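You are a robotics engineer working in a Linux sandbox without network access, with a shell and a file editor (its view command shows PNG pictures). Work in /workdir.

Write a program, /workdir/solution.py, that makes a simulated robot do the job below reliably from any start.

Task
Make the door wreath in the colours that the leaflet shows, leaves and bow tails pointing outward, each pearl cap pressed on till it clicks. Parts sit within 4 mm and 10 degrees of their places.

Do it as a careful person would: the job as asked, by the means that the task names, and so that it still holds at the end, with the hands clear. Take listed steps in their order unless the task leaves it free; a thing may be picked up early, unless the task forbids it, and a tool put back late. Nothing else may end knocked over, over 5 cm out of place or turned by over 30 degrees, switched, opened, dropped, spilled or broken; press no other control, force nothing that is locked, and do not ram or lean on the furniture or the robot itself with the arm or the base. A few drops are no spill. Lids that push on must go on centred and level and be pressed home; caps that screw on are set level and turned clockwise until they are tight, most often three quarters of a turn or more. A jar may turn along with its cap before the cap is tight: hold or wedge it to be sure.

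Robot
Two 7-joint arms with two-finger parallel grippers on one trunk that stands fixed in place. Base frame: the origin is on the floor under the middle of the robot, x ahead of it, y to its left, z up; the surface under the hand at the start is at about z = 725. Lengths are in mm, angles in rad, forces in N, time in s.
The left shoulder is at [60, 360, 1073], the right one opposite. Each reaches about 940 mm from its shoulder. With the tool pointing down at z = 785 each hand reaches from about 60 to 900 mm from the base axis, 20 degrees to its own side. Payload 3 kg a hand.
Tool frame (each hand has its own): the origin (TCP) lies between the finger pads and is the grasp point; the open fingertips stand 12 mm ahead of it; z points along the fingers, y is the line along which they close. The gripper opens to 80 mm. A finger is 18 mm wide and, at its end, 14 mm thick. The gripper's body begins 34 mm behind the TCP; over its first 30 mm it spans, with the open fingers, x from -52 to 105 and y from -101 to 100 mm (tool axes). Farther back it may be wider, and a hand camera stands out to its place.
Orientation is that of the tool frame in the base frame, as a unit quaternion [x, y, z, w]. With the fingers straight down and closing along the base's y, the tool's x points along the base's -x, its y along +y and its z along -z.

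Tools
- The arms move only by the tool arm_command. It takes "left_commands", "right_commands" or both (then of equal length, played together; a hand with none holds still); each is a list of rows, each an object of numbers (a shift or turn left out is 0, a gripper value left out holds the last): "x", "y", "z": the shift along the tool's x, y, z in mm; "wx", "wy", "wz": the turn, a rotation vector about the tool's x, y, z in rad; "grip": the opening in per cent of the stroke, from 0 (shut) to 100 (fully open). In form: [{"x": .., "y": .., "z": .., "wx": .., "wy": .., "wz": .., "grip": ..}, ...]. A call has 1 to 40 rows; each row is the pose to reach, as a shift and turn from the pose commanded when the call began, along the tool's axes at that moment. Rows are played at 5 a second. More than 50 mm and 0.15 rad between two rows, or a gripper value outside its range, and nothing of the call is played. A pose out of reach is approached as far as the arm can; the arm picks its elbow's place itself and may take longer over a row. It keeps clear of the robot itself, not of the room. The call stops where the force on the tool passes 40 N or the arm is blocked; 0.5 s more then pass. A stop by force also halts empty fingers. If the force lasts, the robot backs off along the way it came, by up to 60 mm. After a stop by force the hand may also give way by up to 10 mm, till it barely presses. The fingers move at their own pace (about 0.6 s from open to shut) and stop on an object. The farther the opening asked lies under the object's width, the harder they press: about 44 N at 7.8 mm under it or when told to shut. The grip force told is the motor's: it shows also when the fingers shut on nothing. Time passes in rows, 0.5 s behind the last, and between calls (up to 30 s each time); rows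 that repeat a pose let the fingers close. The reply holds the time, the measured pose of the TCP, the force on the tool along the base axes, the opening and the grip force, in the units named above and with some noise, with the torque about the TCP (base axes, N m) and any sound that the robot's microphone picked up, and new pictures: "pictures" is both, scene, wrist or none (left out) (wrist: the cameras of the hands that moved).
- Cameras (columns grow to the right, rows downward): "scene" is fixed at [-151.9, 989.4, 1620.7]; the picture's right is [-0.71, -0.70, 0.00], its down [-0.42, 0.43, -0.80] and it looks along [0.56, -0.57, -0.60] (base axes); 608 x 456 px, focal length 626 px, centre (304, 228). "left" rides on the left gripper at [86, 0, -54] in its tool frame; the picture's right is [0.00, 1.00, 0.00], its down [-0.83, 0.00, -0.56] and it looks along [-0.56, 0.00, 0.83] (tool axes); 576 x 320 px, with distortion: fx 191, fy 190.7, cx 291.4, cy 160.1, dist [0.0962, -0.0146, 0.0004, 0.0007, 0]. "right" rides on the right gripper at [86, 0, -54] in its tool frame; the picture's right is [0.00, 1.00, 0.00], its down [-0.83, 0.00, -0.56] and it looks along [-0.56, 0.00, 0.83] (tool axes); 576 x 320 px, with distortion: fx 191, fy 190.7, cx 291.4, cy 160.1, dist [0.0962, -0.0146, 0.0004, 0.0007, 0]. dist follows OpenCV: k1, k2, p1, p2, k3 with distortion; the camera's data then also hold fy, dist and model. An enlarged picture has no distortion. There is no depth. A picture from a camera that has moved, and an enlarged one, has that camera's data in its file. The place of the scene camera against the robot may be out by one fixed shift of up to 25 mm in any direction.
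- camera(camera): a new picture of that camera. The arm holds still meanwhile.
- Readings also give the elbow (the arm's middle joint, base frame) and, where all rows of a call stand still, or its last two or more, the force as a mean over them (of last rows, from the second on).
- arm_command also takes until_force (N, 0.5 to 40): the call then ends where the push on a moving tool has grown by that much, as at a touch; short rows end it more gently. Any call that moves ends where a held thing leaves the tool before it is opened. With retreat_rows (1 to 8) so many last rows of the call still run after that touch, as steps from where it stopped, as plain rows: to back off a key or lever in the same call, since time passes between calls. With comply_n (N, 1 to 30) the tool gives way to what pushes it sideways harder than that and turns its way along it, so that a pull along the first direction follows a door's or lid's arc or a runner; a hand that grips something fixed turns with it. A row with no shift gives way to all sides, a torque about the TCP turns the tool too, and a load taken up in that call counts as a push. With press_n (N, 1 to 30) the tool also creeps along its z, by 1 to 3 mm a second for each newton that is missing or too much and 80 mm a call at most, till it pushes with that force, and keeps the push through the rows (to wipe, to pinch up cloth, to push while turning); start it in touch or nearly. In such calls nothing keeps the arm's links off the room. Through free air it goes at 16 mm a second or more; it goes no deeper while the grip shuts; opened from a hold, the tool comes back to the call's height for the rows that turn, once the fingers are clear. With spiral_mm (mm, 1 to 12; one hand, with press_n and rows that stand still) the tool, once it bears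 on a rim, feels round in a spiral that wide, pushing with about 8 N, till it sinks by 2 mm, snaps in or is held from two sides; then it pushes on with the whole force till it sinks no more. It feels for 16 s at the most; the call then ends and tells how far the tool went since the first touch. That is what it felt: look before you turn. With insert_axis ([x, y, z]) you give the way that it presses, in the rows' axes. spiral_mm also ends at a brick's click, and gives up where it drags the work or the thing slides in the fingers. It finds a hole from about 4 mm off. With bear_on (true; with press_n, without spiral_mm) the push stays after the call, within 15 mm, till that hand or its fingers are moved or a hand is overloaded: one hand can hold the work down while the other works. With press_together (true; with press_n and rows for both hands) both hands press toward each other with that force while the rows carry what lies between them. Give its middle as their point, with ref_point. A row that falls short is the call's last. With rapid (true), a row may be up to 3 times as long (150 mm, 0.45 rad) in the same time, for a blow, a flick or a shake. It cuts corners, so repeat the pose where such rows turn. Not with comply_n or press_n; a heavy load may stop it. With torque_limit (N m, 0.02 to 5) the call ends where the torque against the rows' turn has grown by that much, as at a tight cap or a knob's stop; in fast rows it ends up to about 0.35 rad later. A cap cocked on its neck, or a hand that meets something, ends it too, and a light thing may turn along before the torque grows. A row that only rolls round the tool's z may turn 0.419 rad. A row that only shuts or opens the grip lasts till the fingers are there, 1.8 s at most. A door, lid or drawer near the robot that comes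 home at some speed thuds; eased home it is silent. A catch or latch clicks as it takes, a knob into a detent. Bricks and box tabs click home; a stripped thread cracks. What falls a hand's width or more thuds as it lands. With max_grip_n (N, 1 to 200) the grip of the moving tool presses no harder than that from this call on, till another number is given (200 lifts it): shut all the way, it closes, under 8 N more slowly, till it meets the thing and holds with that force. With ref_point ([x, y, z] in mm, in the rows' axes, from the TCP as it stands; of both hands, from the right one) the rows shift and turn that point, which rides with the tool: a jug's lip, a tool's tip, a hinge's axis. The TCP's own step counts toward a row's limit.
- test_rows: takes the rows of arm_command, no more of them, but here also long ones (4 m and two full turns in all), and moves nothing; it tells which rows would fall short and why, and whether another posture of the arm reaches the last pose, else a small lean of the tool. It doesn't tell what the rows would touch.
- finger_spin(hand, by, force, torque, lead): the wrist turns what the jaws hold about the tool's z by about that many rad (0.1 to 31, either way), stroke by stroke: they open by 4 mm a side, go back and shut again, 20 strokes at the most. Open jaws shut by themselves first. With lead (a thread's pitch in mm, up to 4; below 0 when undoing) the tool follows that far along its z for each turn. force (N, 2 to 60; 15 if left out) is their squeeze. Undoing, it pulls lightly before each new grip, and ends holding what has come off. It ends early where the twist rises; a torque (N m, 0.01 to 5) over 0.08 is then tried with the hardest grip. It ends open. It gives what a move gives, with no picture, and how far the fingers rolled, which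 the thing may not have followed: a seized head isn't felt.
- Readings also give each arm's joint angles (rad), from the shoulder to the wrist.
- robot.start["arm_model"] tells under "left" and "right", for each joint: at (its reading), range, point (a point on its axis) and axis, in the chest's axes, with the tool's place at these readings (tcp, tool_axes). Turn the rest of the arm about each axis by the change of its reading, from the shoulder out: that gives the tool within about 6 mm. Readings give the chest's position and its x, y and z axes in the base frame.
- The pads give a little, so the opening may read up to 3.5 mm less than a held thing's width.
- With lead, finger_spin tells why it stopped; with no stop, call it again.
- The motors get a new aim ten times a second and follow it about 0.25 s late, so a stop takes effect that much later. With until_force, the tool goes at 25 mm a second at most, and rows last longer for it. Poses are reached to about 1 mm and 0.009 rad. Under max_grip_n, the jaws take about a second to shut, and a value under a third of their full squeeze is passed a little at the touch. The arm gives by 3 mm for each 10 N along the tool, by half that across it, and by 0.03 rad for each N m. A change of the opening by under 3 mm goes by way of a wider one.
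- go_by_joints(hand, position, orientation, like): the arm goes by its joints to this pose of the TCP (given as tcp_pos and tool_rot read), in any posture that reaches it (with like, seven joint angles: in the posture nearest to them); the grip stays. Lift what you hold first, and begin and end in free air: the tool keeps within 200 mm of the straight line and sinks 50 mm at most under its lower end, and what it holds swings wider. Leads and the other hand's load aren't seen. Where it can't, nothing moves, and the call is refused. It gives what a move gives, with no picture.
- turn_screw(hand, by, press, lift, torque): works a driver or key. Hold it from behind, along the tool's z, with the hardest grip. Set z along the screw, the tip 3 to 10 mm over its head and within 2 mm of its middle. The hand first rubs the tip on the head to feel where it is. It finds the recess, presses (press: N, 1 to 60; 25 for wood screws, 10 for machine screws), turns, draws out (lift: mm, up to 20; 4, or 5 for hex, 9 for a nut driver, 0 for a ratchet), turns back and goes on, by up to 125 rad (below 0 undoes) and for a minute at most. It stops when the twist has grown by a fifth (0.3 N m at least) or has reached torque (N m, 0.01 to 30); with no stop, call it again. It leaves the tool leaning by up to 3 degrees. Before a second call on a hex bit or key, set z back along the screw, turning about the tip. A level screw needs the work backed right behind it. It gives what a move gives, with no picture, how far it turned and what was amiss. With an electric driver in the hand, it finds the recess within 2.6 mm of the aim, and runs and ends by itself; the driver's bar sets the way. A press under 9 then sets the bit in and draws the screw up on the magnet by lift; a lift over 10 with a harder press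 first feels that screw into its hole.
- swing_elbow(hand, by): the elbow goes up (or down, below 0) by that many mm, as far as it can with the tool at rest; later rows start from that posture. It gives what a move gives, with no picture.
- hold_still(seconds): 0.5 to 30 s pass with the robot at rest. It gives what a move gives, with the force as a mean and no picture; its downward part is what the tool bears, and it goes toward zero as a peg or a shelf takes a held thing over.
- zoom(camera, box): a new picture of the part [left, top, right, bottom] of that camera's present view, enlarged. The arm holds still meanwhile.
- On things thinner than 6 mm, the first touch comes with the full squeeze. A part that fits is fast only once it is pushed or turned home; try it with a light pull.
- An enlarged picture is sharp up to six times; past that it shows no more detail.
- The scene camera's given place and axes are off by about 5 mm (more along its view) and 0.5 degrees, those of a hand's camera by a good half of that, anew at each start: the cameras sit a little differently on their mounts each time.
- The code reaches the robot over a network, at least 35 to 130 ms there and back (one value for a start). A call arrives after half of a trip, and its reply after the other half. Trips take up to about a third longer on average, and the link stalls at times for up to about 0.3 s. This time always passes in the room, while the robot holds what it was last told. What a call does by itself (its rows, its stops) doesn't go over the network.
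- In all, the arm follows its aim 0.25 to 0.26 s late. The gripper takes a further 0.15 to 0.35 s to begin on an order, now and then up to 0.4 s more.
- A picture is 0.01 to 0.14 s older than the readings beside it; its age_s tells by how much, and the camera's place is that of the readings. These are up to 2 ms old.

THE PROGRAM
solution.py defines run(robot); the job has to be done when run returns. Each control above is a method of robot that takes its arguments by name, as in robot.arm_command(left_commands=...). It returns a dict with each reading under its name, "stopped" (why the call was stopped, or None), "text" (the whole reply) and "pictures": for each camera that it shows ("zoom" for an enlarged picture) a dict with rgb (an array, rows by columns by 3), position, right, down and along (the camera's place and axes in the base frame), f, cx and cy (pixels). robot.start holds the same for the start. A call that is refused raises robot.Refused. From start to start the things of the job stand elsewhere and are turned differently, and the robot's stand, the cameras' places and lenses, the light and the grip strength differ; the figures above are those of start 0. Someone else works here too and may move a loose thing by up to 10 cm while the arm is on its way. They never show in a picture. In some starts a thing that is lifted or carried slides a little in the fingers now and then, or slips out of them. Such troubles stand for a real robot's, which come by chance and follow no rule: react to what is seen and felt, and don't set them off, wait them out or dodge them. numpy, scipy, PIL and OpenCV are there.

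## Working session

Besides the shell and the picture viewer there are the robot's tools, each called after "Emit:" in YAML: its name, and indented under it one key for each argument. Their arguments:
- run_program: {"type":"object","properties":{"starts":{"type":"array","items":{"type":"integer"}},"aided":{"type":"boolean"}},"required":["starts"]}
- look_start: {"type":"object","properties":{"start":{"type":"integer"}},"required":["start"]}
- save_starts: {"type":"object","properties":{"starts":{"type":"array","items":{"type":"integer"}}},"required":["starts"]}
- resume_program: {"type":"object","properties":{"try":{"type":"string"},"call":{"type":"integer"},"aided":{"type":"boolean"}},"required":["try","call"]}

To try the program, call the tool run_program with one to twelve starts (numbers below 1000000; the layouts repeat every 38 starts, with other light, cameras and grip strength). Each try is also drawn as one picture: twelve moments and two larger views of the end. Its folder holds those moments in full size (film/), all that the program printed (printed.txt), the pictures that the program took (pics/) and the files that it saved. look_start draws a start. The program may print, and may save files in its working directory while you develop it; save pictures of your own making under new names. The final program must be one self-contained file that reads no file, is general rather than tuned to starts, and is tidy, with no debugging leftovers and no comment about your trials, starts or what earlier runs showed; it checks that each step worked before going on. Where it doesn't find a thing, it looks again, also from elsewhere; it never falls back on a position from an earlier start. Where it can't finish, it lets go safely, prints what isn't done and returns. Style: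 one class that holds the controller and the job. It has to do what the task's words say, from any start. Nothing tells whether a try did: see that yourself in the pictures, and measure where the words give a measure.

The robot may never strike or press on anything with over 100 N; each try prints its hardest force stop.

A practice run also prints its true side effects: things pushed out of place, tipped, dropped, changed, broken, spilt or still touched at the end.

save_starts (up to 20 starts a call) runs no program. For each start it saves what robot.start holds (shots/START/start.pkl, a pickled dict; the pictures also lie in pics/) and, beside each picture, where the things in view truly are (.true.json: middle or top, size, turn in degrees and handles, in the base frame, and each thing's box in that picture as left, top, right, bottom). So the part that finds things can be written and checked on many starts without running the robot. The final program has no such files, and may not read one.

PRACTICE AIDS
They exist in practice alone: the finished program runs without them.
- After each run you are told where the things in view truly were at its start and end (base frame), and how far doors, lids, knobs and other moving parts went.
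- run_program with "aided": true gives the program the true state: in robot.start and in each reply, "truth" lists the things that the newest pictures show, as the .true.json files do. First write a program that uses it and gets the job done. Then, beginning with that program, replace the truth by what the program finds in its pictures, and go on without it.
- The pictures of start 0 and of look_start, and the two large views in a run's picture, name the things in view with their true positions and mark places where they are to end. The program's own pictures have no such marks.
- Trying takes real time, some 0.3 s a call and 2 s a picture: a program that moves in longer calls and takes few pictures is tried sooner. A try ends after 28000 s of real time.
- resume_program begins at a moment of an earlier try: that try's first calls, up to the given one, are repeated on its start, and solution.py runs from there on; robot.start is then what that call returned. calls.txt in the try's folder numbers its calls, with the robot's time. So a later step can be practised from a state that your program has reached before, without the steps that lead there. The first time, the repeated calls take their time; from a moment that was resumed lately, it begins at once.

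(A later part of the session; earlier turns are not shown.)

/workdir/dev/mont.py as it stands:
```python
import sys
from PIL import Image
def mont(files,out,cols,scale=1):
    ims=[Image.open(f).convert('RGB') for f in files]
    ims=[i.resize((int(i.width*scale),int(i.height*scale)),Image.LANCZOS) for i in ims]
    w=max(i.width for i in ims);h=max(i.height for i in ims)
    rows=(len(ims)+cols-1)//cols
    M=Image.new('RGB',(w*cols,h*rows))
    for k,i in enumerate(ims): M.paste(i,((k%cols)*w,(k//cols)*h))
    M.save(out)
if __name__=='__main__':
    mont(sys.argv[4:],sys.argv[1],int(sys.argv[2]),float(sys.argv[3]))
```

View /workdir/dev/m1.png

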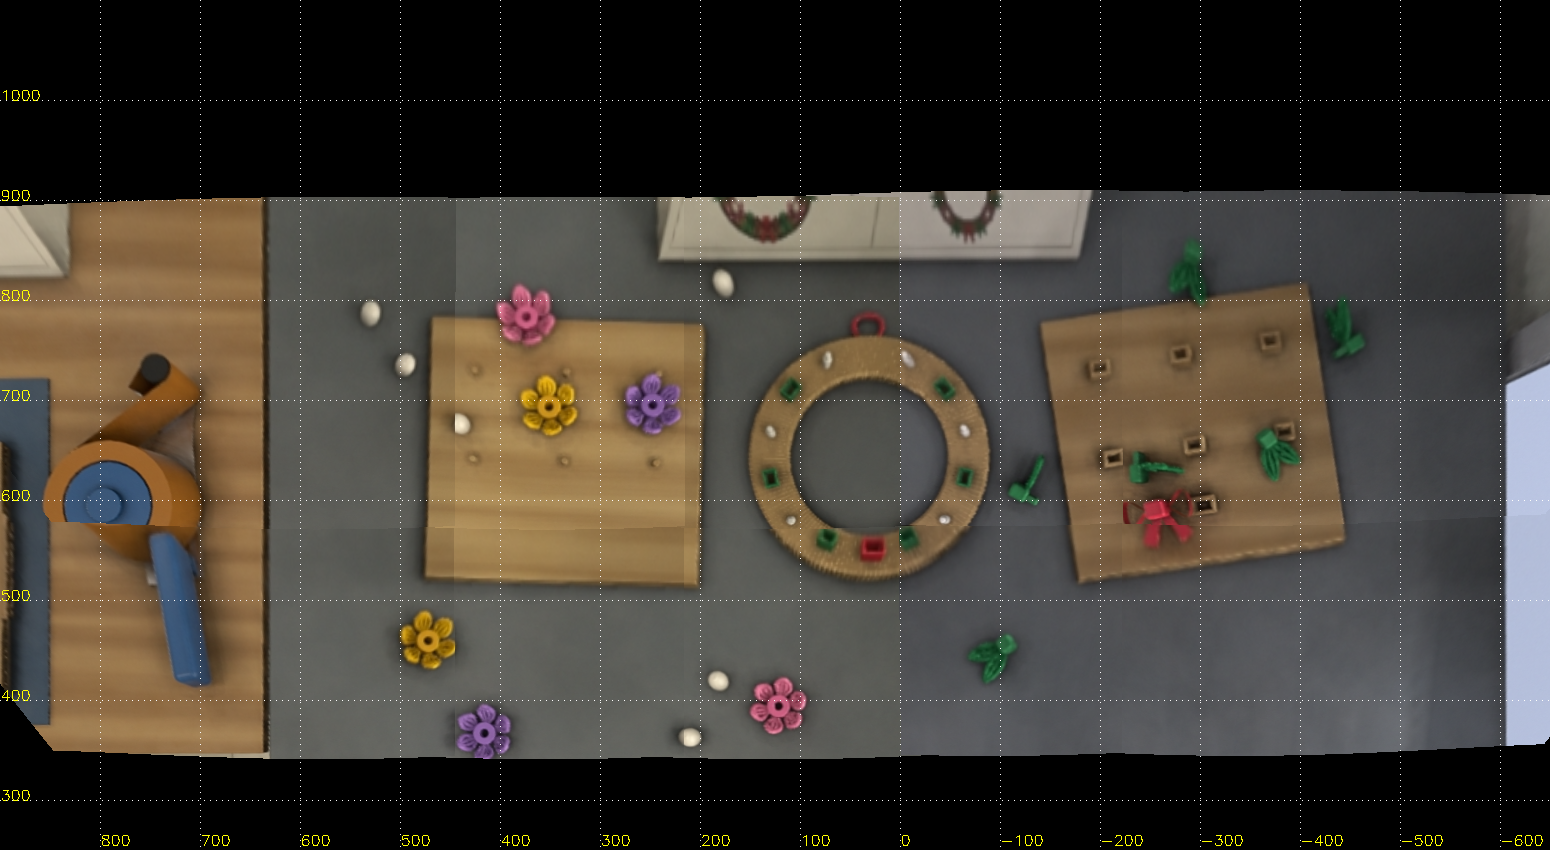

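```bash
cd /workdir; ls; ls dev runs; cat dev/lib0.py; cat dev/lib1.py
```

```text
dev
pics
runs
shots
solution.py
start0
dev:
fit0.py
fitbow.py
fitleaf.py
he13.npy
he13left.npy
he13right.npy
kin0.py
lib0.py
lib1.py
m1.png
m2.png
meas.py
mont.py
ringba.py
ringba2.py
ringba3.py

runs:
003_start1
004_start3
005_start13
006_start13
007_start13
008_start13
import numpy as np, pickle, os, time
from scipy.spatial.transform import Rotation as Rot
DOWN=np.array([[-1,0,0],[0,1,0],[0,0,-1.]])
def Rz(a): return Rot.from_euler('z',a,degrees=True).as_matrix()
def Ry(a): return Rot.from_euler('y',a,degrees=True).as_matrix()
def Rx(a): return Rot.from_euler('x',a,degrees=True).as_matrix()
CAM=np.array([86,0,-54.]); ALONG=np.array([-0.5624,0,0.8269])
class B:
    def __init__(s,robot):
        s.r=robot; s.last=robot.start; s.log=[]
    def pose(s,h):
        return np.array(s.last[h+'_tcp_pos'],float),Rot.from_quat(s.last[h+'_tool_rot']).as_matrix()
    def call(s,name,**k):
        r=getattr(s.r,name)(**k)
        if 'clock' in r and 'left_tcp_pos' in r or 'right_tcp_pos' in r: s.last={**s.last,**r}
        if r.get('stopped'): print('STOP',name,r['stopped'])
        return r
    def rows(s,h,p,R,step=40,astep=0.12,grip=None,hold=0):
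        p0,R0=s.pose(h)
        d=R0.T@(np.array(p,float)-p0); w=Rot.from_matrix(R0.T@R).as_rotvec()
        n=int(max(1,np.ceil(np.linalg.norm(d)/step),np.ceil(np.linalg.norm(w)/astep)))
        rows=[]
        for i in list(range(1,n+1))+[n]*hold:
            t=i/n
            r=dict(zip(('x','y','z','wx','wy','wz'),map(float,np.r_[d*t,w*t])))
            if grip is not None: r['grip']=float(grip)
            rows.append(r)
        return rows
    def move(s,h,p,R,step=40,astep=0.12,grip=None,hold=0,**k):
        r=s.call('arm_command',**{h+'_commands':s.rows(h,p,R,step,astep,grip,hold)},**k)
        p1,R1=s.pose(h)
        e=p1-np.array(p); a=np.degrees(Rot.from_matrix(R1@R.T).as_rotvec())
        if np.linalg.norm(e)>3 or np.linalg.norm(a)>1.5: print('short',h,np.round(p,1),e.round(1),a.round(1),r['text'][:200].replace('\n',' | '))
        return r
    def grip(s,h,g,n=5,**k):
        return s.call('arm_command',**{h+'_commands':[{'grip':g}]*n},**k)
    def zoom_at(s,h,P,half,tag=''):
        p,R=s.pose(h)
        c=p+R@CAM; al=R@ALONG; ri=R@np.array([0,1.,0]); dn=np.cross(al,ri)
        d=np.array(P)-c; x,y,z=d@ri,d@dn,d@al
        x/=z;y/=z; r2=x*x+y*y; k=1+0.0962*r2-0.0146*r2*r2
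        u=291.4+191*x*k; v=160+191*y*k
        hv=max(half/z*191,320/12); hu=hv*576/320
        box=[max(0,u-hu),max(0,v-hv),min(576,u+hu),min(320,v+hv)]
        r=s.call('zoom',camera=h,box=[float(b) for b in box])
        z=r['pictures']['zoom']
        s.log.append(dict(tag=tag,h=h,p=p,R=R,pic=z,truth=r.get('truth'),box=box))
        return z
    def look(s,h,P,az,el,dist,half,tag='',grip=None):
        """camera looks along azimuth az, el degrees below the horizon"""
        R=Rz(az)@Ry(-(55.78-el))@DOWN
        c=np.array(P)-dist*(R@ALONG)
        p=c-R@CAM
        s.move(h,p,R,grip=grip,hold=5)
        return s.zoom_at(h,P,half,tag)
    def save(s,name='log.pkl'): pickle.dump(s.log,open(name,'wb'))
def split(R):
    """R = tilt * Rz(az) * DOWN ; returns az (deg), tilt rotvec"""
    z=-R[:,2]; ax=np.cross([0,0,1],z); s=np.linalg.norm(ax)
    t=ax/s*np.arctan2(s,z[2]) if s>1e-9 else np.zeros(3)
    M=Rot.from_rotvec(-t).as_matrix()@R@DOWN
    return np.degrees(np.arctan2(M[1,0],M[0,0])),t
def unwrap(h,p,az):
    sg=1 if h=='left' else -1
    head=np.degrees(np.arctan2(p[1]-360*sg,p[0]-60)); mid=head-45*sg
    return mid+(az-mid+180)%360-180
def rows2(s,h,p,R,step=40,astep=0.12,grip=None,hold=0):
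    p0,R0=s.pose(h); p=np.array(p,float)
    a0,t0=split(R0); a1,t1=split(R); a0=unwrap(h,p0,a0); a1=unwrap(h,p,a1)
    n=int(max(1,np.ceil(np.linalg.norm(p-p0)/step),np.ceil((abs(np.radians(a1-a0))+np.linalg.norm(t1-t0))/astep)))
    out=[]
    for i in list(range(1,n+1))+[n]*hold:
        t=i/n
        out.append((p0+(p-p0)*t,Rot.from_rotvec(t0+(t1-t0)*t).as_matrix()@Rz(a0+(a1-a0)*t)@DOWN))
    return out
def play(s,h,poses,grip=None,**k):
    while poses:
        p0,R0=s.pose(h); rows=[]
        for p,R in poses[:40]:
            w=Rot.from_matrix(R0.T@R).as_rotvec()
            if np.linalg.norm(w)>2.9: break
            r=dict(zip(('x','y','z','wx','wy','wz'),map(float,np.r_[R0.T@(p-p0),w])))
            if grip is not None: r['grip']=float(grip)
            rows.append(r)
        poses=poses[len(rows):]
        r=s.call('arm_command',**{h+'_commands':rows},**k)
        if r['stopped']: break
    return r
def move(s,h,p,R,step=40,astep=0.12,grip=None,hold=0,**k):
    r=play(s,h,rows2(s,h,p,R,step,astep,grip,hold),grip,**k)
    p1,R1=s.pose(h)
    e=p1-np.array(p); a=np.degrees(Rot.from_matrix(R1@R.T).as_rotvec())
    if np.linalg.norm(e)>5: print('move',h,np.round(p,1),e.round(1),a.round(1),s.last[h+'_joint angles'],r['clock'])
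    return r
B.move=move
def skew(a): return np.array([[0,-a[2],a[1]],[a[2],0,-a[0]],[-a[1],a[0],0]])
def fkb(m,chest,q):
    n=len(q);R=np.tile(np.eye(3),(n,1,1));t=np.tile(np.array(chest,float),(n,1));A=[];Pp=[]
    for j in range(7):
        a=np.array(m['axis'][j]);a=a/np.linalg.norm(a);p=np.array(m['point'][j]);K=skew(a);d=(q[:,j]-m['at'][j])[:,None,None]
        A.append(R@a);Pp.append(R@p+t)
        R=R@(np.eye(3)+np.sin(d)*K+(1-np.cos(d))*(K@K));t=Pp[-1]-R@p
    return R@m['tcp']+t,R@np.array(m['tool_axes']).T,np.stack(A,1),np.stack(Pp,1)
def ik(s,h,P,R):
    m=s.r.start['arm_model'][h];ch=s.r.start['chest position'];sg=1 if h=='left' else -1
    P=np.atleast_2d(P).astype(float);R=R.reshape(-1,3,3);n=len(P);lo,hi=np.array(m['range']).T
    W=P-207*R[:,:,2];head=np.arctan2(W[:,1]-360*sg,W[:,0]-60)
    az=np.arctan2(R[:,0,1]*-1-R[:,1,0],R[:,1,1]-R[:,0,0])
    q=np.tile([0,.4,0,2.,0,.9,0],(n,1));q[:,0]=-sg*head;q[:,6]=(sg*(az-head)+.785+np.pi)%(2*np.pi)-np.pi-.785
    q=np.clip(q,lo+.1,hi-.1)
    for it in range(40):
        p,Rr,A,Pp=fkb(m,ch,q)
        e=np.c_[(P-p)/300,Rot.from_matrix(R@Rr.transpose(0,2,1)).as_rotvec()]
        J=np.concatenate([np.cross(A,p[:,None]-Pp)/300,A],2).transpose(0,2,1)
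        Ji=J.transpose(0,2,1)@np.linalg.inv(J@J.transpose(0,2,1)+np.eye(6)*2e-3)
        g=np.clip(lo+.5-q,0,None)-np.clip(q-hi+.5,0,None);g[:,2]-=.3*q[:,2];g*=(it<30)
        d=(Ji@e[...,None])[...,0]+g-(Ji@J@g[...,None])[...,0]
        d/=np.maximum(1,abs(d).max(1)/.4)[:,None]
        q=np.clip(q+d,lo+.05,hi-.05);q[:,3]=np.maximum(q[:,3],.55)
    return q,np.linalg.norm(e,axis=1)*300
def go(s,h,p,R):
    q,e=ik(s,h,p,R)
    if e[0]>2: print('no ik',h,p,e); return None
    t=s.last['clock']
    try: r=s.call('go_by_joints',hand=h,position=[float(v) for v in p],orientation=[float(v) for v in Rot.from_matrix(R).as_quat()],like=[float(v) for v in q[0]])
    except s.r.Refused as ex: print('refused',ex); return None
    p1,R1=s.pose(h)
    print('go',h,np.round(p),(p1-p).round(1),np.degrees(Rot.from_matrix(R1@R.T).as_rotvec()).round(1),(np.array(s.last[h+'_joint angles'])-q[0]).round(2),round(r['clock']-t,1))
    return r
def look2(s,h,P,az,el,dist,half,tag='',tilt=0):
    R=Rz(az)@Ry(-tilt)@DOWN
    c=np.array(P)-dist*(Rz(az)@Ry(el)@[1,0,0])
    if go(s,h,c-R@CAM,R) is None: return
    s.call('hold_still',seconds=.5)
    return s.zoom_at(h,P,half,tag)
B.go=go;B.look2=look2
```

```bash
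cd /workdir; cat dev/fit0.py; cat dev/fitleaf.py; cat dev/fitbow.py; cat dev/meas.py
```

```text
import numpy as np, cv2, pickle
from scipy.spatial.transform import Rotation as Rot
from scipy.optimize import least_squares
def cam(pic,he=np.zeros(6)):
    R=np.array([pic['right'],pic['down'],pic['along']],float)
    R=Rot.from_matrix(R).as_matrix()
    C=np.array(pic['position'])+R.T@he[:3]
    return C,Rot.from_rotvec(he[3:6]).as_matrix()@R
def proj(pic,C,R,X):
    q=(X-C)@R.T
    return q[...,:2]/q[...,2:]*pic['f']+[pic['cx']-0.5,pic['cy']-0.5]
def box(x,y,z0,z1,cx=0,cy=0): return np.array([[cx+a*x/2,cy+b*y/2,c] for a in(-1,1) for b in(-1,1) for c in(z0,z1)],float)
def lathe(prof,n=24):
    a=np.arange(n)*2*np.pi/n
    return np.concatenate([np.c_[r*np.cos(a),r*np.sin(a),np.full(n,z)] for r,z in prof])
def Rz(a): return Rot.from_euler('z',a,degrees=True).as_matrix()
def Rx(a): return Rot.from_euler('x',a,degrees=True).as_matrix()
def Ry(a): return Rot.from_euler('y',a,degrees=True).as_matrix()
def sd(polys,q):
    best=np.full(len(q),1e9)
    for uv in polys:
        h=uv[cv2.convexHull(uv.astype(np.float32),returnPoints=False)[:,0]]
        e=np.roll(h,-1,0)-h; n=np.c_[e[:,1],-e[:,0]]; n/=np.linalg.norm(n,axis=1)[:,None]+1e-12
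        best=np.minimum(best,(q@n.T-(n*h).sum(1)).max(1))
    return best
def contour(score,thr=0,minarea=20,ext=True):
    """sub-pixel level crossings of the outlines"""
    s=cv2.GaussianBlur(score.astype(np.float32),(0,0),0.6)-thr
    cs,_=cv2.findContours((s>0).astype(np.uint8),cv2.RETR_EXTERNAL if ext else cv2.RETR_LIST,cv2.CHAIN_APPROX_NONE)
    gx=cv2.Sobel(s,cv2.CV_32F,1,0)/8;gy=cv2.Sobel(s,cv2.CV_32F,0,1)/8
    out=[]
    for c in cs:
        if cv2.contourArea(c)<minarea: continue
        c=c[:,0];k=(c[:,0]>1)&(c[:,1]>1)&(c[:,0]<s.shape[1]-2)&(c[:,1]<s.shape[0]-2);c=c[k]
        g=np.c_[gx[c[:,1],c[:,0]],gy[c[:,1],c[:,0]]];m=np.linalg.norm(g,axis=1)+1e-6
        out.append(c-g/m[:,None]*np.clip(s[c[:,1],c[:,0]]/m,0,1)[:,None])
    return out
def draw(pic,polys,pts=None,k=2):
    im=cv2.resize(pic['rgb'],None,fx=k,fy=k,interpolation=cv2.INTER_CUBIC).copy()
    for uv in polys:
        h=cv2.convexHull(((uv+0.5)*k-0.5).astype(np.float32))
        cv2.polylines(im,[(h*16).round().astype(np.int32)],True,(255,255,0),1,cv2.LINE_AA,4)
    if pts is not None:
        for p in (pts+0.5)*k-0.5: im[int(round(p[1])),int(round(p[0]))]=(255,0,255)
    return im
def save(ims,cols,name='dev/m1.png'):
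    ims=list(ims)
    while len(ims)%cols: ims.append(ims[0]*0)
    cv2.imwrite(name,np.vstack([np.hstack(ims[i:i+cols]) for i in range(0,len(ims),cols)])[:,:,::-1])
import json,glob
def loadpics(run):
    out=[]
    for f in sorted(glob.glob(run+'/pics/*zoom.png')):
        d=json.load(open(f[:-3]+'json'));d['rgb']=cv2.imread(f)[:,:,::-1].copy();out.append(d)
    return out
def rbox(x,y,z0,z1,r):
    P=[]
    dirs=[(1,0,0),(0,1,0),(0,0,1),(.707,.707,0),(.707,0,.707),(0,.707,.707),(.577,.577,.577)]
    for a in(-1,1):
        for b in(-1,1):
            for c in(-1,1):
                for d in dirs: P.append([a*(x/2-r+r*d[0]),b*(y/2-r+r*d[1]),(z0+z1)/2+c*((z1-z0)/2-r+r*d[2])])
    return np.array(P)
def fitmodel(model,p0,poses,views,fixed=(),tols=(40,12,5),nfev=15):
    """views: (pic,he,pose index,points)"""
    names=[k for k in p0 if k not in fixed]; x=np.r_[[p0[k] for k in names],np.ravel(poses)]
    def polys(x,v):
        d=dict(p0,**dict(zip(names,x)));T=x[len(names):].reshape(-1,6)[v[2]]
        R=Rot.from_euler('ZXY',T[3:],degrees=True).as_matrix();C,Rc=v[4]
        return [proj(v[0],C,Rc,V@R.T+T[:3]) for V in cache(d)]
    memo={}
    def cache(d):
        k=tuple(d.values())
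        if k not in memo: memo.clear();memo[k]=model(d)
        return memo[k]
    views=[tuple(v)+(cam(v[0],v[1]),) for v in views]
    for tol in tols:
        sel=[v[3][np.abs(sd(polys(x,v),v[3]))<tol] for v in views]
        x0=x.copy()
        r=least_squares(lambda x:np.concatenate([sd(polys(x,v),q) for v,q in zip(views,sel)]+[(x-x0)*.3]),x,loss='soft_l1',f_scale=1,max_nfev=nfev);x=r.x
        print(tol,len(r.fun),np.median(abs(r.fun)).round(2),r.fun.std().round(2))
    d=dict(p0,**{k:round(float(v),2) for k,v in zip(names,x)});print(d);print(x[len(names):].reshape(-1,6).round(2))
    return d,[draw(v[0],polys(x,v),v[3],k=1) for v in views]
import sys; sys.path.insert(0,'dev')
from fit0 import *
np.set_printoptions(suppress=True)
P=loadpics('runs/007_start13');he=np.load('dev/he13right.npy')
def model(d):
    out=[rbox(d['bx'],d['by'],0,d['bh'],d['br'])]
    c=d['ch'];out.append(np.r_[box(d['tx'],d['ty'],1,-d['th']+d['cz']),box(d['tx']-2*c,d['ty']-2*c,-d['th'],-d['th'])[::2]])
    S=np.array([0,.15,.35,.55,.75,.9,1.])*d['L'];W=[d[f'w{i}'] for i in range(7)];t=d['t']/2
    V=[]
    for s,w in zip(S,W):
        for sg in(-1,1):
            V+=[(sg*w,s,0),(sg*(w-.3*t),s-(.3*t if s==S[-1] else 0),.7*t),(sg*(w-.3*t),s-(.3*t if s==S[-1] else 0),-.7*t),(sg*max(w-t,0.1),min(s,S[-1]-t),t),(sg*max(w-t,.1),min(s,S[-1]-t),-t)]
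    V=np.array(V)
    for sg in(-1,1): out.append(V@(Rz(-sg*d['a'])@Rx(d['pitch'])).T+[sg*d['x0'],d['y0'],d['z0']])
    return out
p0=dict(bx=14,by=14,bh=18,br=2,tx=10,ty=6,th=12,ch=1,cz=1.5,L=38,t=4,a=22,pitch=0,x0=0,y0=5,z0=2.5,w0=2.5,w1=5.5,w2=7.5,w3=7.5,w4=6,w5=4,w6=1.5)
def pts(p):
    r,g,b=p['rgb'].astype(float).transpose(2,0,1)
    cs=contour((g-r)/(g+r+10)-0.17,0,2000)
    c=min(cs,key=lambda c:np.linalg.norm(c.mean(0)-[288,160]));return c[::4]
views=[(P[i],he,0,pts(P[i])) for i in range(8)]+[(P[i],he,1,pts(P[i])) for i in (18,20,21,22)]
from scipy.optimize import least_squares
def init(vs,c,cands):
    best=None
    for e in cands:
        R=Rot.from_euler('ZXY',e,degrees=True).as_matrix();t=np.array(c)-R@[0,17,3]
        cost=sum(np.abs(sd([proj(v[0],*cam(v[0],he),V@R.T+t) for V in model(p0)],v[3])).mean() for v in vs)
        if best is None or cost<best[0]: best=(cost,np.r_[t,e])
    print(best);return best[1]
T0=init(views[:8],(444,-95,733),[(a,-23,0) for a in range(0,360,10)])
T1=init(views[8:],(620,-132,740),[(a,b,c) for a in range(0,360,15) for b in (15,) for c in (90,-90)])
d,ims=fitmodel(model,p0,[T0,T1],views,fixed=('y0',))
save(ims,3)
import sys; sys.path.insert(0,'dev')
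from fit0 import *
np.set_printoptions(suppress=True)
P=loadpics('runs/007_start13');he=np.load('dev/he13right.npy')
def model(d):
    out=[rbox(d['bx'],d['by'],0,d['bh'],d['br'])]
    c=d['ch'];out.append(np.r_[box(d['tx'],d['ty'],1,-d['th']+d['cz']),box(d['tx']-2*c,d['ty']-2*c,-d['th'],-d['th'])[::2]])
    for s in(-1,1):
        Q=[(d['a0'],7,d['z0']),(d['a1'],7,d['z0']),(d['ax'],d['ay'],d['z1']),(d['cx'],d['cy'],d['z1'])]
        out.append(np.array([(s*x,y,z+e) for x,y,z in Q for e in(0,d['tt'])]))
        Q=[(d['l0'],.3),(d['l1'],d['m1']),(d['l2'],d['m2']),(d['l3'],d['m3']),(d['l4'],d['m4']),(d['l5'],2.5)]
        out.append(np.array([(s*x,k*y,z+d['sl']*(x-10)) for x,y in Q for k in(-1,1) for z in (d['lz0'],d['lz1'])]))
        out.append(box(5,1.2,d['lz0'],d['lz1'],s*10.5))
    return out
p0=dict(bx=17,by=16,bh=18,br=2.5,tx=14,ty=8,th=12,ch=1.2,cz=2.5,a0=0.5,a1=7,ax=21,ay=41,cx=10,cy=46,z0=0,z1=0,tt=1.2,l0=11,l1=23,m1=11,l2=25.5,m2=12,l3=28,m3=11,l4=30,m4=7,l5=31,sl=0,lz0=2,lz1=13)
def pts(p):
    r,g,b=p['rgb'].astype(float).transpose(2,0,1)
    cs=contour((r-g)/(g+r+10)-0.3,0,2000)
    c=max(cs,key=len);return c[::3]
views=[(P[i],he,0,pts(P[i])) for i in (9,10,11,12,13,14,15,16)]
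R=Rz(-77+180);
def init(vs,c,cands,o):
    best=None
    for e in cands:
        R=Rot.from_euler('ZXY',e,degrees=True).as_matrix();t=np.array(c)-R@o
        cost=sum(np.abs(sd([proj(v[0],*cam(v[0],he),V@R.T+t) for V in model(p0)],v[3])).mean() for v in vs)
        if best is None or cost<best[0]: best=(cost,np.r_[t,e])
    print(best);return best[1]
T0=init(views,(576,-268,748),[(a,0,0) for a in range(3,360,10)],[0,17,3])
d,ims=fitmodel(model,p0,[T0],views,fixed=('ch','cz','th'))
he=np.load('dev/he13left.npy')
def model(d):
    out=[lathe([(d['r'],0),(d['r'],d['h']-.5),(d['r']-.5,d['h'])],24)]
    S=np.array([0,.25,.45,.62,.78,.92,1.])*d['L'];W=[d[f'w{i}'] for i in range(7)];t=d['t']/2
    V=[]
    for i,(s,w) in enumerate(zip(S,W)):
        cup=d['cup']*w*w/64+d['bend']*(s/d['L'])**2
        for sg in(-1,1):
            e=(.3*t if i==6 else 0)
            V+=[(sg*w,s,cup),(sg*(w-.3*t),s-e,cup+.7*t),(sg*(w-.3*t),s-e,cup-.7*t),(sg*max(w-t,0.1),min(s,S[-1]-t),cup+t),(sg*max(w-t,.1),min(s,S[-1]-t),cup-t)]
    V=np.array(V)@Rx(d['pitch']).T+[0,d['y0'],d['z0']]
    return out+[V@Rz(a).T for a in range(0,360,60)]
p0=dict(r=11,h=11,L=22,t=4.5,pitch=30,y0=10,z0=3,cup=0,bend=0,w0=3,w1=6,w2=8,w3=8.5,w4=7.5,w5=5,w6=2)
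def pts(p):
    r,g,b=p['rgb'].astype(float).transpose(2,0,1)
    cs=contour((g-b)/(g+b+10)-0.33,0,2000)
    c=min(cs,key=lambda c:np.linalg.norm(c.mean(0)-[288,160]));return c[::3]
views=[(P[i],he,0,pts(P[i])) for i in range(23,28)]
T0=init(views,(460,473,725),[(a,0,0) for a in range(0,60,5)],[0,0,0])
d,im2=fitmodel(model,p0,[T0],views,fixed=('y0',));ims+=im2
save(ims,3)
import sys; sys.path.insert(0,'dev')
from fit0 import *
np.set_printoptions(suppress=True,precision=1)
L=pickle.load(open('runs/008_start13/log.pkl','rb'));he={h:np.load(f'dev/he13{h}.npy') for h in('left','right')}
def back(i,px,axis,val):
    l=L[i];(p,R),w=l['other'];C,Rc=cam(l['pic'],he['left']);z=l['pic']
    for u,v in px:
        d=R.T@Rc.T@[(u/1.1-z['cx'])/z['f'],(v/1.1-z['cy'])/z['f'],1];o=R.T@(C-p)
        print('  ',(u,v),o+d*(val-o[axis])/d[axis],w)
print('side');back(1,[(817-633,136),(788-633,168),(841-633,153),(812-633,189),(905-633,205),(880-633,225),(1008-633,225)],1,8);back(1,[(985-633,129),(1020-633,186)],1,20);back(1,[(910-633,125),(978-633,125),(910-633,260)],1,100)
print('finger side');back(0,[(260,75),(342,75),(258,146),(250,250),(351,250),(300,66)],1,58);back(0,[(203,320),(396,320),(300,290)],1,100)
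print('front');back(2,[(1420-1266,90),(1357-1266,90),(1420-1266,158),(1352-1266,158),(1308-1266,228),(1374-1266,228),(1345-1266,226),(1718-1266,90),(1781-1266,90),(1400-1266,271)],0,-9)
print('front wide');back(3,[(167,490-352),(457,490-352),(165,580-352),(447,610-352),(445,590-352),(248,640-352),(375,660-352)],0,-15)
def ortho(l,z,x=(250,1100),y=(-650,900)):
    X,Y=np.meshgrid(np.arange(x[1],x[0],-1.),np.arange(y[1],y[0],-1.),indexing='ij')
    P=np.stack([X,Y,X*0+z],-1);pic=l['pic'];C,R=cam(pic,he[l['h']]);q=(P-C)@R.T
    a=q[...,0]/q[...,2];b=q[...,1]/q[...,2];r2=a*a+b*b;k1,k2,p1,p2,_=pic['dist'];k=1+k1*r2+k2*r2*r2
    u=(a*k+2*p1*a*b+p2*(r2+2*a*a))*pic['f']+pic['cx']-.5;v=(b*k+p1*(r2+2*b*b)+2*p2*a*b)*pic['fy']+pic['cy']-.5
    ok=(q[...,2]>0)&(r2<3)&(u>0)&(u<575)&(v>0)&(v<210)
    return cv2.remap(pic['rgb'],u.astype(np.float32),v.astype(np.float32),cv2.INTER_LINEAR),np.where(ok,1/np.linalg.norm(P-C,axis=-1),0)
S=[ortho(l,733) for l in L if l['tag']=='survey']
W=np.array([s[1] for s in S]);I=np.array([s[0] for s in S]);k=W.argmax(0)
im=np.take_along_axis(I,k[None,...,None],0)[0].copy();im[W.max(0)==0]=0
for x in range(300,1100,100): cv2.putText(im,str(x),(0,1100-x),0,.5,(255,255,0));im[1100-x,::6]=255
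for y in range(-600,900,100): cv2.putText(im,str(y),(900-y,845),0,.5,(255,255,0));im[::6,900-y]=255
cv2.imwrite('dev/m1.png',im[...,::-1])
```

View /workdir/start0/pics/000_scene.png

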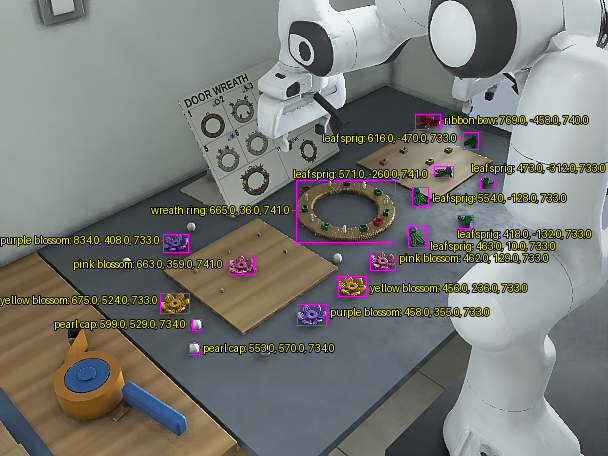

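```bash
cd /workdir; python3 dev/meas.py >/dev/null; cp dev/m1.png dev/m2.png; ls runs/007_start13/pics | head -80 | tr '\n' ' '; ls runs/003_start1/pics | tr '\n' ' '; cat solution.py | tail -40; cat shots/13/pics/000_scene.true.json | head -50; ls shots/13 shots/13/pics
```

```text
000_left.json 000_left.png 000_right.json 000_right.png 000_scene.json 000_scene.png 003_zoom.json 003_zoom.png 007_zoom.json 007_zoom.png 011_zoom.json 011_zoom.png 014_zoom.json 014_zoom.png 018_zoom.json 018_zoom.png 021_zoom.json 021_zoom.png 025_zoom.json 025_zoom.png 028_zoom.json 028_zoom.png 032_zoom.json 032_zoom.png 035_zoom.json 035_zoom.png 038_zoom.json 038_zoom.png 042_zoom.json 042_zoom.png 046_zoom.json 046_zoom.png 049_zoom.json 049_zoom.png 052_zoom.json 052_zoom.png 056_zoom.json 056_zoom.png 060_zoom.json 060_zoom.png 063_zoom.json 063_zoom.png 066_zoom.json 066_zoom.png 069_zoom.json 069_zoom.png 073_zoom.json 073_zoom.png 077_zoom.json 077_zoom.png 080_zoom.json 080_zoom.png 085_zoom.json 085_zoom.png 089_zoom.json 089_zoom.png 093_zoom.json 093_zoom.png 097_zoom.json 097_zoom.png 102_zoom.json 102_zoom.png 106_zoom.json 106_zoom.png 109_zoom.json 109_zoom.png 113_zoom.json 113_zoom.png 116_zoom.json 116_zoom.png 000_left.json 000_left.png 000_right.json 000_right.png 000_scene.json 000_scene.png 001_zoom.json 001_zoom.png 002_zoom.json 002_zoom.png 003_zoom.json 003_zoom.png 004_zoom.json 004_zoom.png 005_zoom.json 005_zoom.png 006_zoom.json 006_zoom.png         e=np.c_[(P-p)/300,Rot.from_matrix(R@Rr.transpose(0,2,1)).as_rotvec()]
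        J=np.concatenate([np.cross(A,p[:,None]-Pp)/300,A],2).transpose(0,2,1)
        Ji=J.transpose(0,2,1)@np.linalg.inv(J@J.transpose(0,2,1)+np.eye(6)*2e-3)
        g=np.clip(lo+.5-q,0,None)-np.clip(q-hi+.5,0,None);g[:,2]-=.3*q[:,2];g*=(it<30)
        d=(Ji@e[...,None])[...,0]+g-(Ji@J@g[...,None])[...,0]
        d/=np.maximum(1,abs(d).max(1)/.4)[:,None]
        q=np.clip(q+d,lo+.05,hi-.05);q[:,3]=np.maximum(q[:,3],.55)
    return q,np.linalg.norm(e,axis=1)*300
def go(s,h,p,R):
    q,e=ik(s,h,p,R)
    if e[0]>2: print('no ik',h,p,e); return None
    t=s.last['clock']
    try: r=s.call('go_by_joints',hand=h,position=[float(v) for v in p],orientation=[float(v) for v in Rot.from_matrix(R).as_quat()],like=[float(v) for v in q[0]])
    except s.r.Refused as ex: print('refused',ex); return None
    p1,R1=s.pose(h)
    print('go',h,np.round(p),(p1-p).round(1),np.degrees(Rot.from_matrix(R1@R.T).as_rotvec()).round(1),(np.array(s.last[h+'_joint angles'])-q[0]).round(2),round(r['clock']-t,1))
    return r
def look2(s,h,P,az,el,dist,half,tag='',tilt=0):
    R=Rz(az)@Ry(-tilt)@DOWN
    c=np.array(P)-dist*(Rz(az)@Ry(el)@[1,0,0])
    if go(s,h,c-R@CAM,R) is None: return
    s.call('hold_still',seconds=.5)
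    return s.zoom_at(h,P,half,tag)
B.go=go;B.look2=look2
def run(robot):
    b=B(robot); np.set_printoptions(suppress=True,precision=2,linewidth=200)
    print(b.go('left',(450,400,1000),DOWN)['text'])
    for g,az in ((100,0),(100,90),(20,0),(20,45),(20,90)):
        b.go('right',(500,-120,900),Rz(az)@DOWN); b.grip('right',g)
        p,R=b.pose('right')
        b.look2('left',p+[0,0,10],-90,2,330,45,'grip',tilt=45); b.log[-1]['other']=b.pose('right'),b.last['right_grip_width']
        if g==100: b.zoom_at('left',p+[0,0,80],130,'grip'); b.log[-1]['other']=b.pose('right'),b.last['right_grip_width']
    b.grip('right',100)
    b.go('right',(380,-520,1020),DOWN)
    for h,y in (('left',560),('left',330),('left',100),('right',-100),('right',-350)):
        if h=='right': b.go('left',(380,520,1020),DOWN)
        for x in (450,680):
            b.go(h,(x,y,950),DOWN);b.call('hold_still',seconds=.5)
            r=b.call('camera',camera=h); b.log.append(dict(tag='survey',h=h,p=b.pose(h)[0],R=b.pose(h)[1],pic=r['pictures'][h]))
    b.save()
{"time_s": 0.0, "things": [{"name": "wreath ring", "centre": [658.0, 31.0, 741.0], "size": [241.0, 268.0, 32.0], "yaw": -90.0, "tilt": 0, "foot_top_z": [725.0, 756.0], "box": [293, 160, 406, 235]}, {"name": "pink blossom", "centre": [778.0, 373.0, 741.0], "size": [58.0, 53.0, 16.0], "yaw": -165.0, "tilt": 0, "foot_top_z": [733.0, 749.0], "box": [161, 215, 190, 236]}, {"name": "leaf sprig", "centre": [444.0, -95.0, 733.0], "size": [37.0, 49.0, 30.0], "yaw": 33.0, "tilt": 23, "foot_top_z": [709.0, 756.0], "box": [451, 205, 469, 229]}, {"name": "yellow blossom", "centre": [691.0, 351.0, 741.0], "size": [58.0, 53.0, 16.0], "yaw": 7.0, "tilt": 0, "foot_top_z": [733.0, 749.0], "box": [193, 233, 223, 256]}, {"name": "leaf sprig", "centre": [767.0, -439.0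, 740.0], "size": [37.0, 49.0, 30.0], "yaw": 32.0, "tilt": 90, "foot_top_z": [714.0, 765.0], "box": [436, 95, 456, 111]}, {"name": "purple blossom", "centre": [693.0, 251.0, 741.0], "size": [58.0, 53.0, 16.0], "yaw": -178.0, "tilt": 0, "foot_top_z": [733.0, 749.0], "box": [237, 212, 266, 232]}, {"name": "leaf sprig", "centre": [632.0, -259.0, 748.0], "size": [37.0, 49.0, 30.0], "yaw": -90.0, "tilt": 90, "foot_top_z": [722.0, 773.0], "box": [432, 135, 451, 155]}, {"name": "purple blossom", "centre": [368.0, 416.0, 733.0], "size": [58.0, 53.0, 16.0], "yaw": -64.0, "tilt": 0, "foot_top_z": [725.0, 741.0], "box": [264, 367, 303, 400]}, {"name": "leaf sprig", "centre": [620.0, -132.0, 740.0], "size": [37.0, 49.0, 30.0], "yaw": 150.0, "tilt": 90, "foot_top_z": [714.0, 765.0], "box": [403, 158, 418, 181]}, {"name": "yellow blossom", "centre": [460.0, 473.0, 733.0], "size": [58.0, 53.0, 16.0], "yaw": -109.0, "tilt": 0, "foot_top_z": [725.0, 741.0], "box": [200, 347, 236, 379]}, {"name": "leaf sprig", "centre": [647.0, -373.0, 741.0], "size": [37.0, 49.0, 30.0], "yaw": 128.0, "tilt": 23, "foot_top_z": [717.0, 764.0], "box": [457, 120, 477, 136]}, {"name": "pink blossom", "centre": [395.0, 123.0, 733.0], "size": [58.0, 53.0, 16.0], "yaw": -74.0, "tilt": 0, "foot_top_z": [725.0, 741.0], "box": [390, 269, 422, 293]}, {"name": "leaf sprig", "centre": [818.0, -291.0, 740.0], "size": [37.0, 49.0, 30.0], "yaw": 84.0, "tilt": 28, "foot_top_z": [718.0, 762.0], "box": [386, 105, 405, 118]}, {"name": "ribbon bow", "centre": [576.0, -268.0, 748.0], "size": [62.0, 59.0, 30.0], "yaw": -77.0, "tilt": 0, "foot_top_z": [733.0, 763.0], "box": [447, 141, 478, 163]}, {"name": "pearl cap", "centre": [364.0, 211.0, 734.0], "size": [19.0, 19.0, 18.0], "yaw": 52.0, "tilt": 0, "foot_top_z": [725.0, 743.0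], "box": [377, 311, 388, 324]}, {"name": "pearl cap", "centre": [676.0, 439.0, 742.0], "size": [19.0, 19.0, 18.0], "yaw": 73.0, "tilt": 0, "foot_top_z": [733.0, 751.0], "box": [166, 266, 177, 277]}]}shots/13:
pics
start.pkl

shots/13/pics:
000_left.json
000_left.png
000_left.true.json
000_right.json
000_right.png
000_right.true.json
000_scene.json
000_scene.png
000_scene.true.json
```

View /workdir/dev/m2.png

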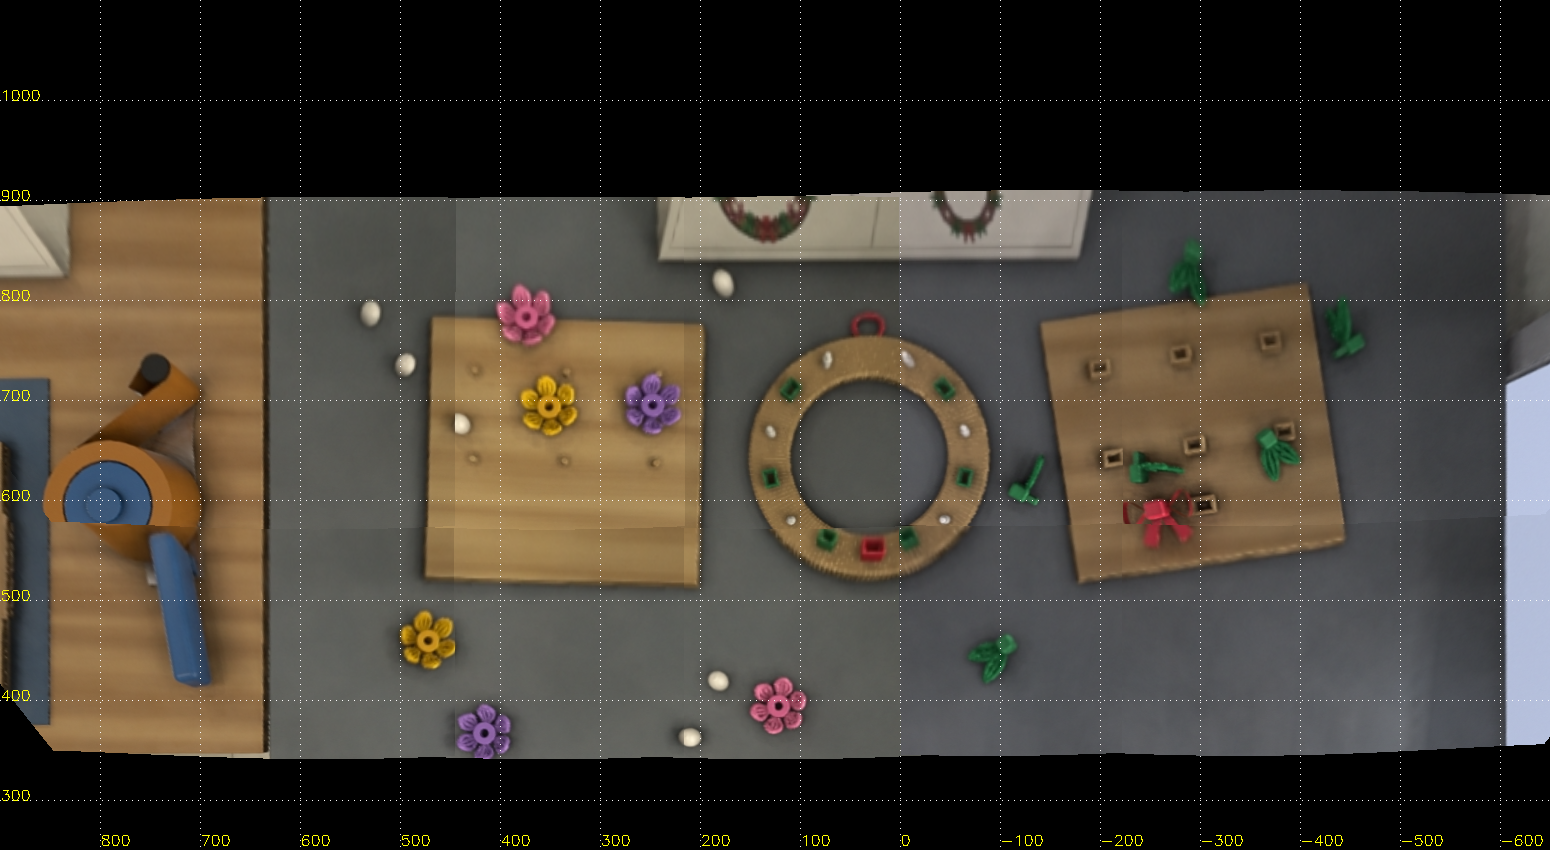

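```bash
cd /workdir; python3 dev/mont.py dev/m1.png 3 1 runs/003_start1/pics/00[1-6]_zoom.png; ls runs/004_start3/pics; python3 dev/mont.py dev/m2.png 3 1 $(ls runs/007_start13/pics/*zoom.png | sed -n '1p;3p;5p;10p;12p;14p;19p;24p;26p;29p;30p;31p')
```

```text
000_left.json
000_left.png
000_right.json
000_right.png
000_scene.json
000_scene.png
002_zoom.json
002_zoom.png
005_zoom.json
005_zoom.png
007_zoom.json
007_zoom.png
010_zoom.json
010_zoom.png
013_zoom.json
013_zoom.png
015_zoom.json
015_zoom.png
017_zoom.json
017_zoom.png
019_zoom.json
019_zoom.png
022_zoom.json
022_zoom.png
024_zoom.json
024_zoom.png
026_zoom.json
026_zoom.png
028_zoom.json
028_zoom.png
032_zoom.json
032_zoom.png
034_zoom.json
034_zoom.png
037_zoom.json
037_zoom.png
039_zoom.json
039_zoom.png
```

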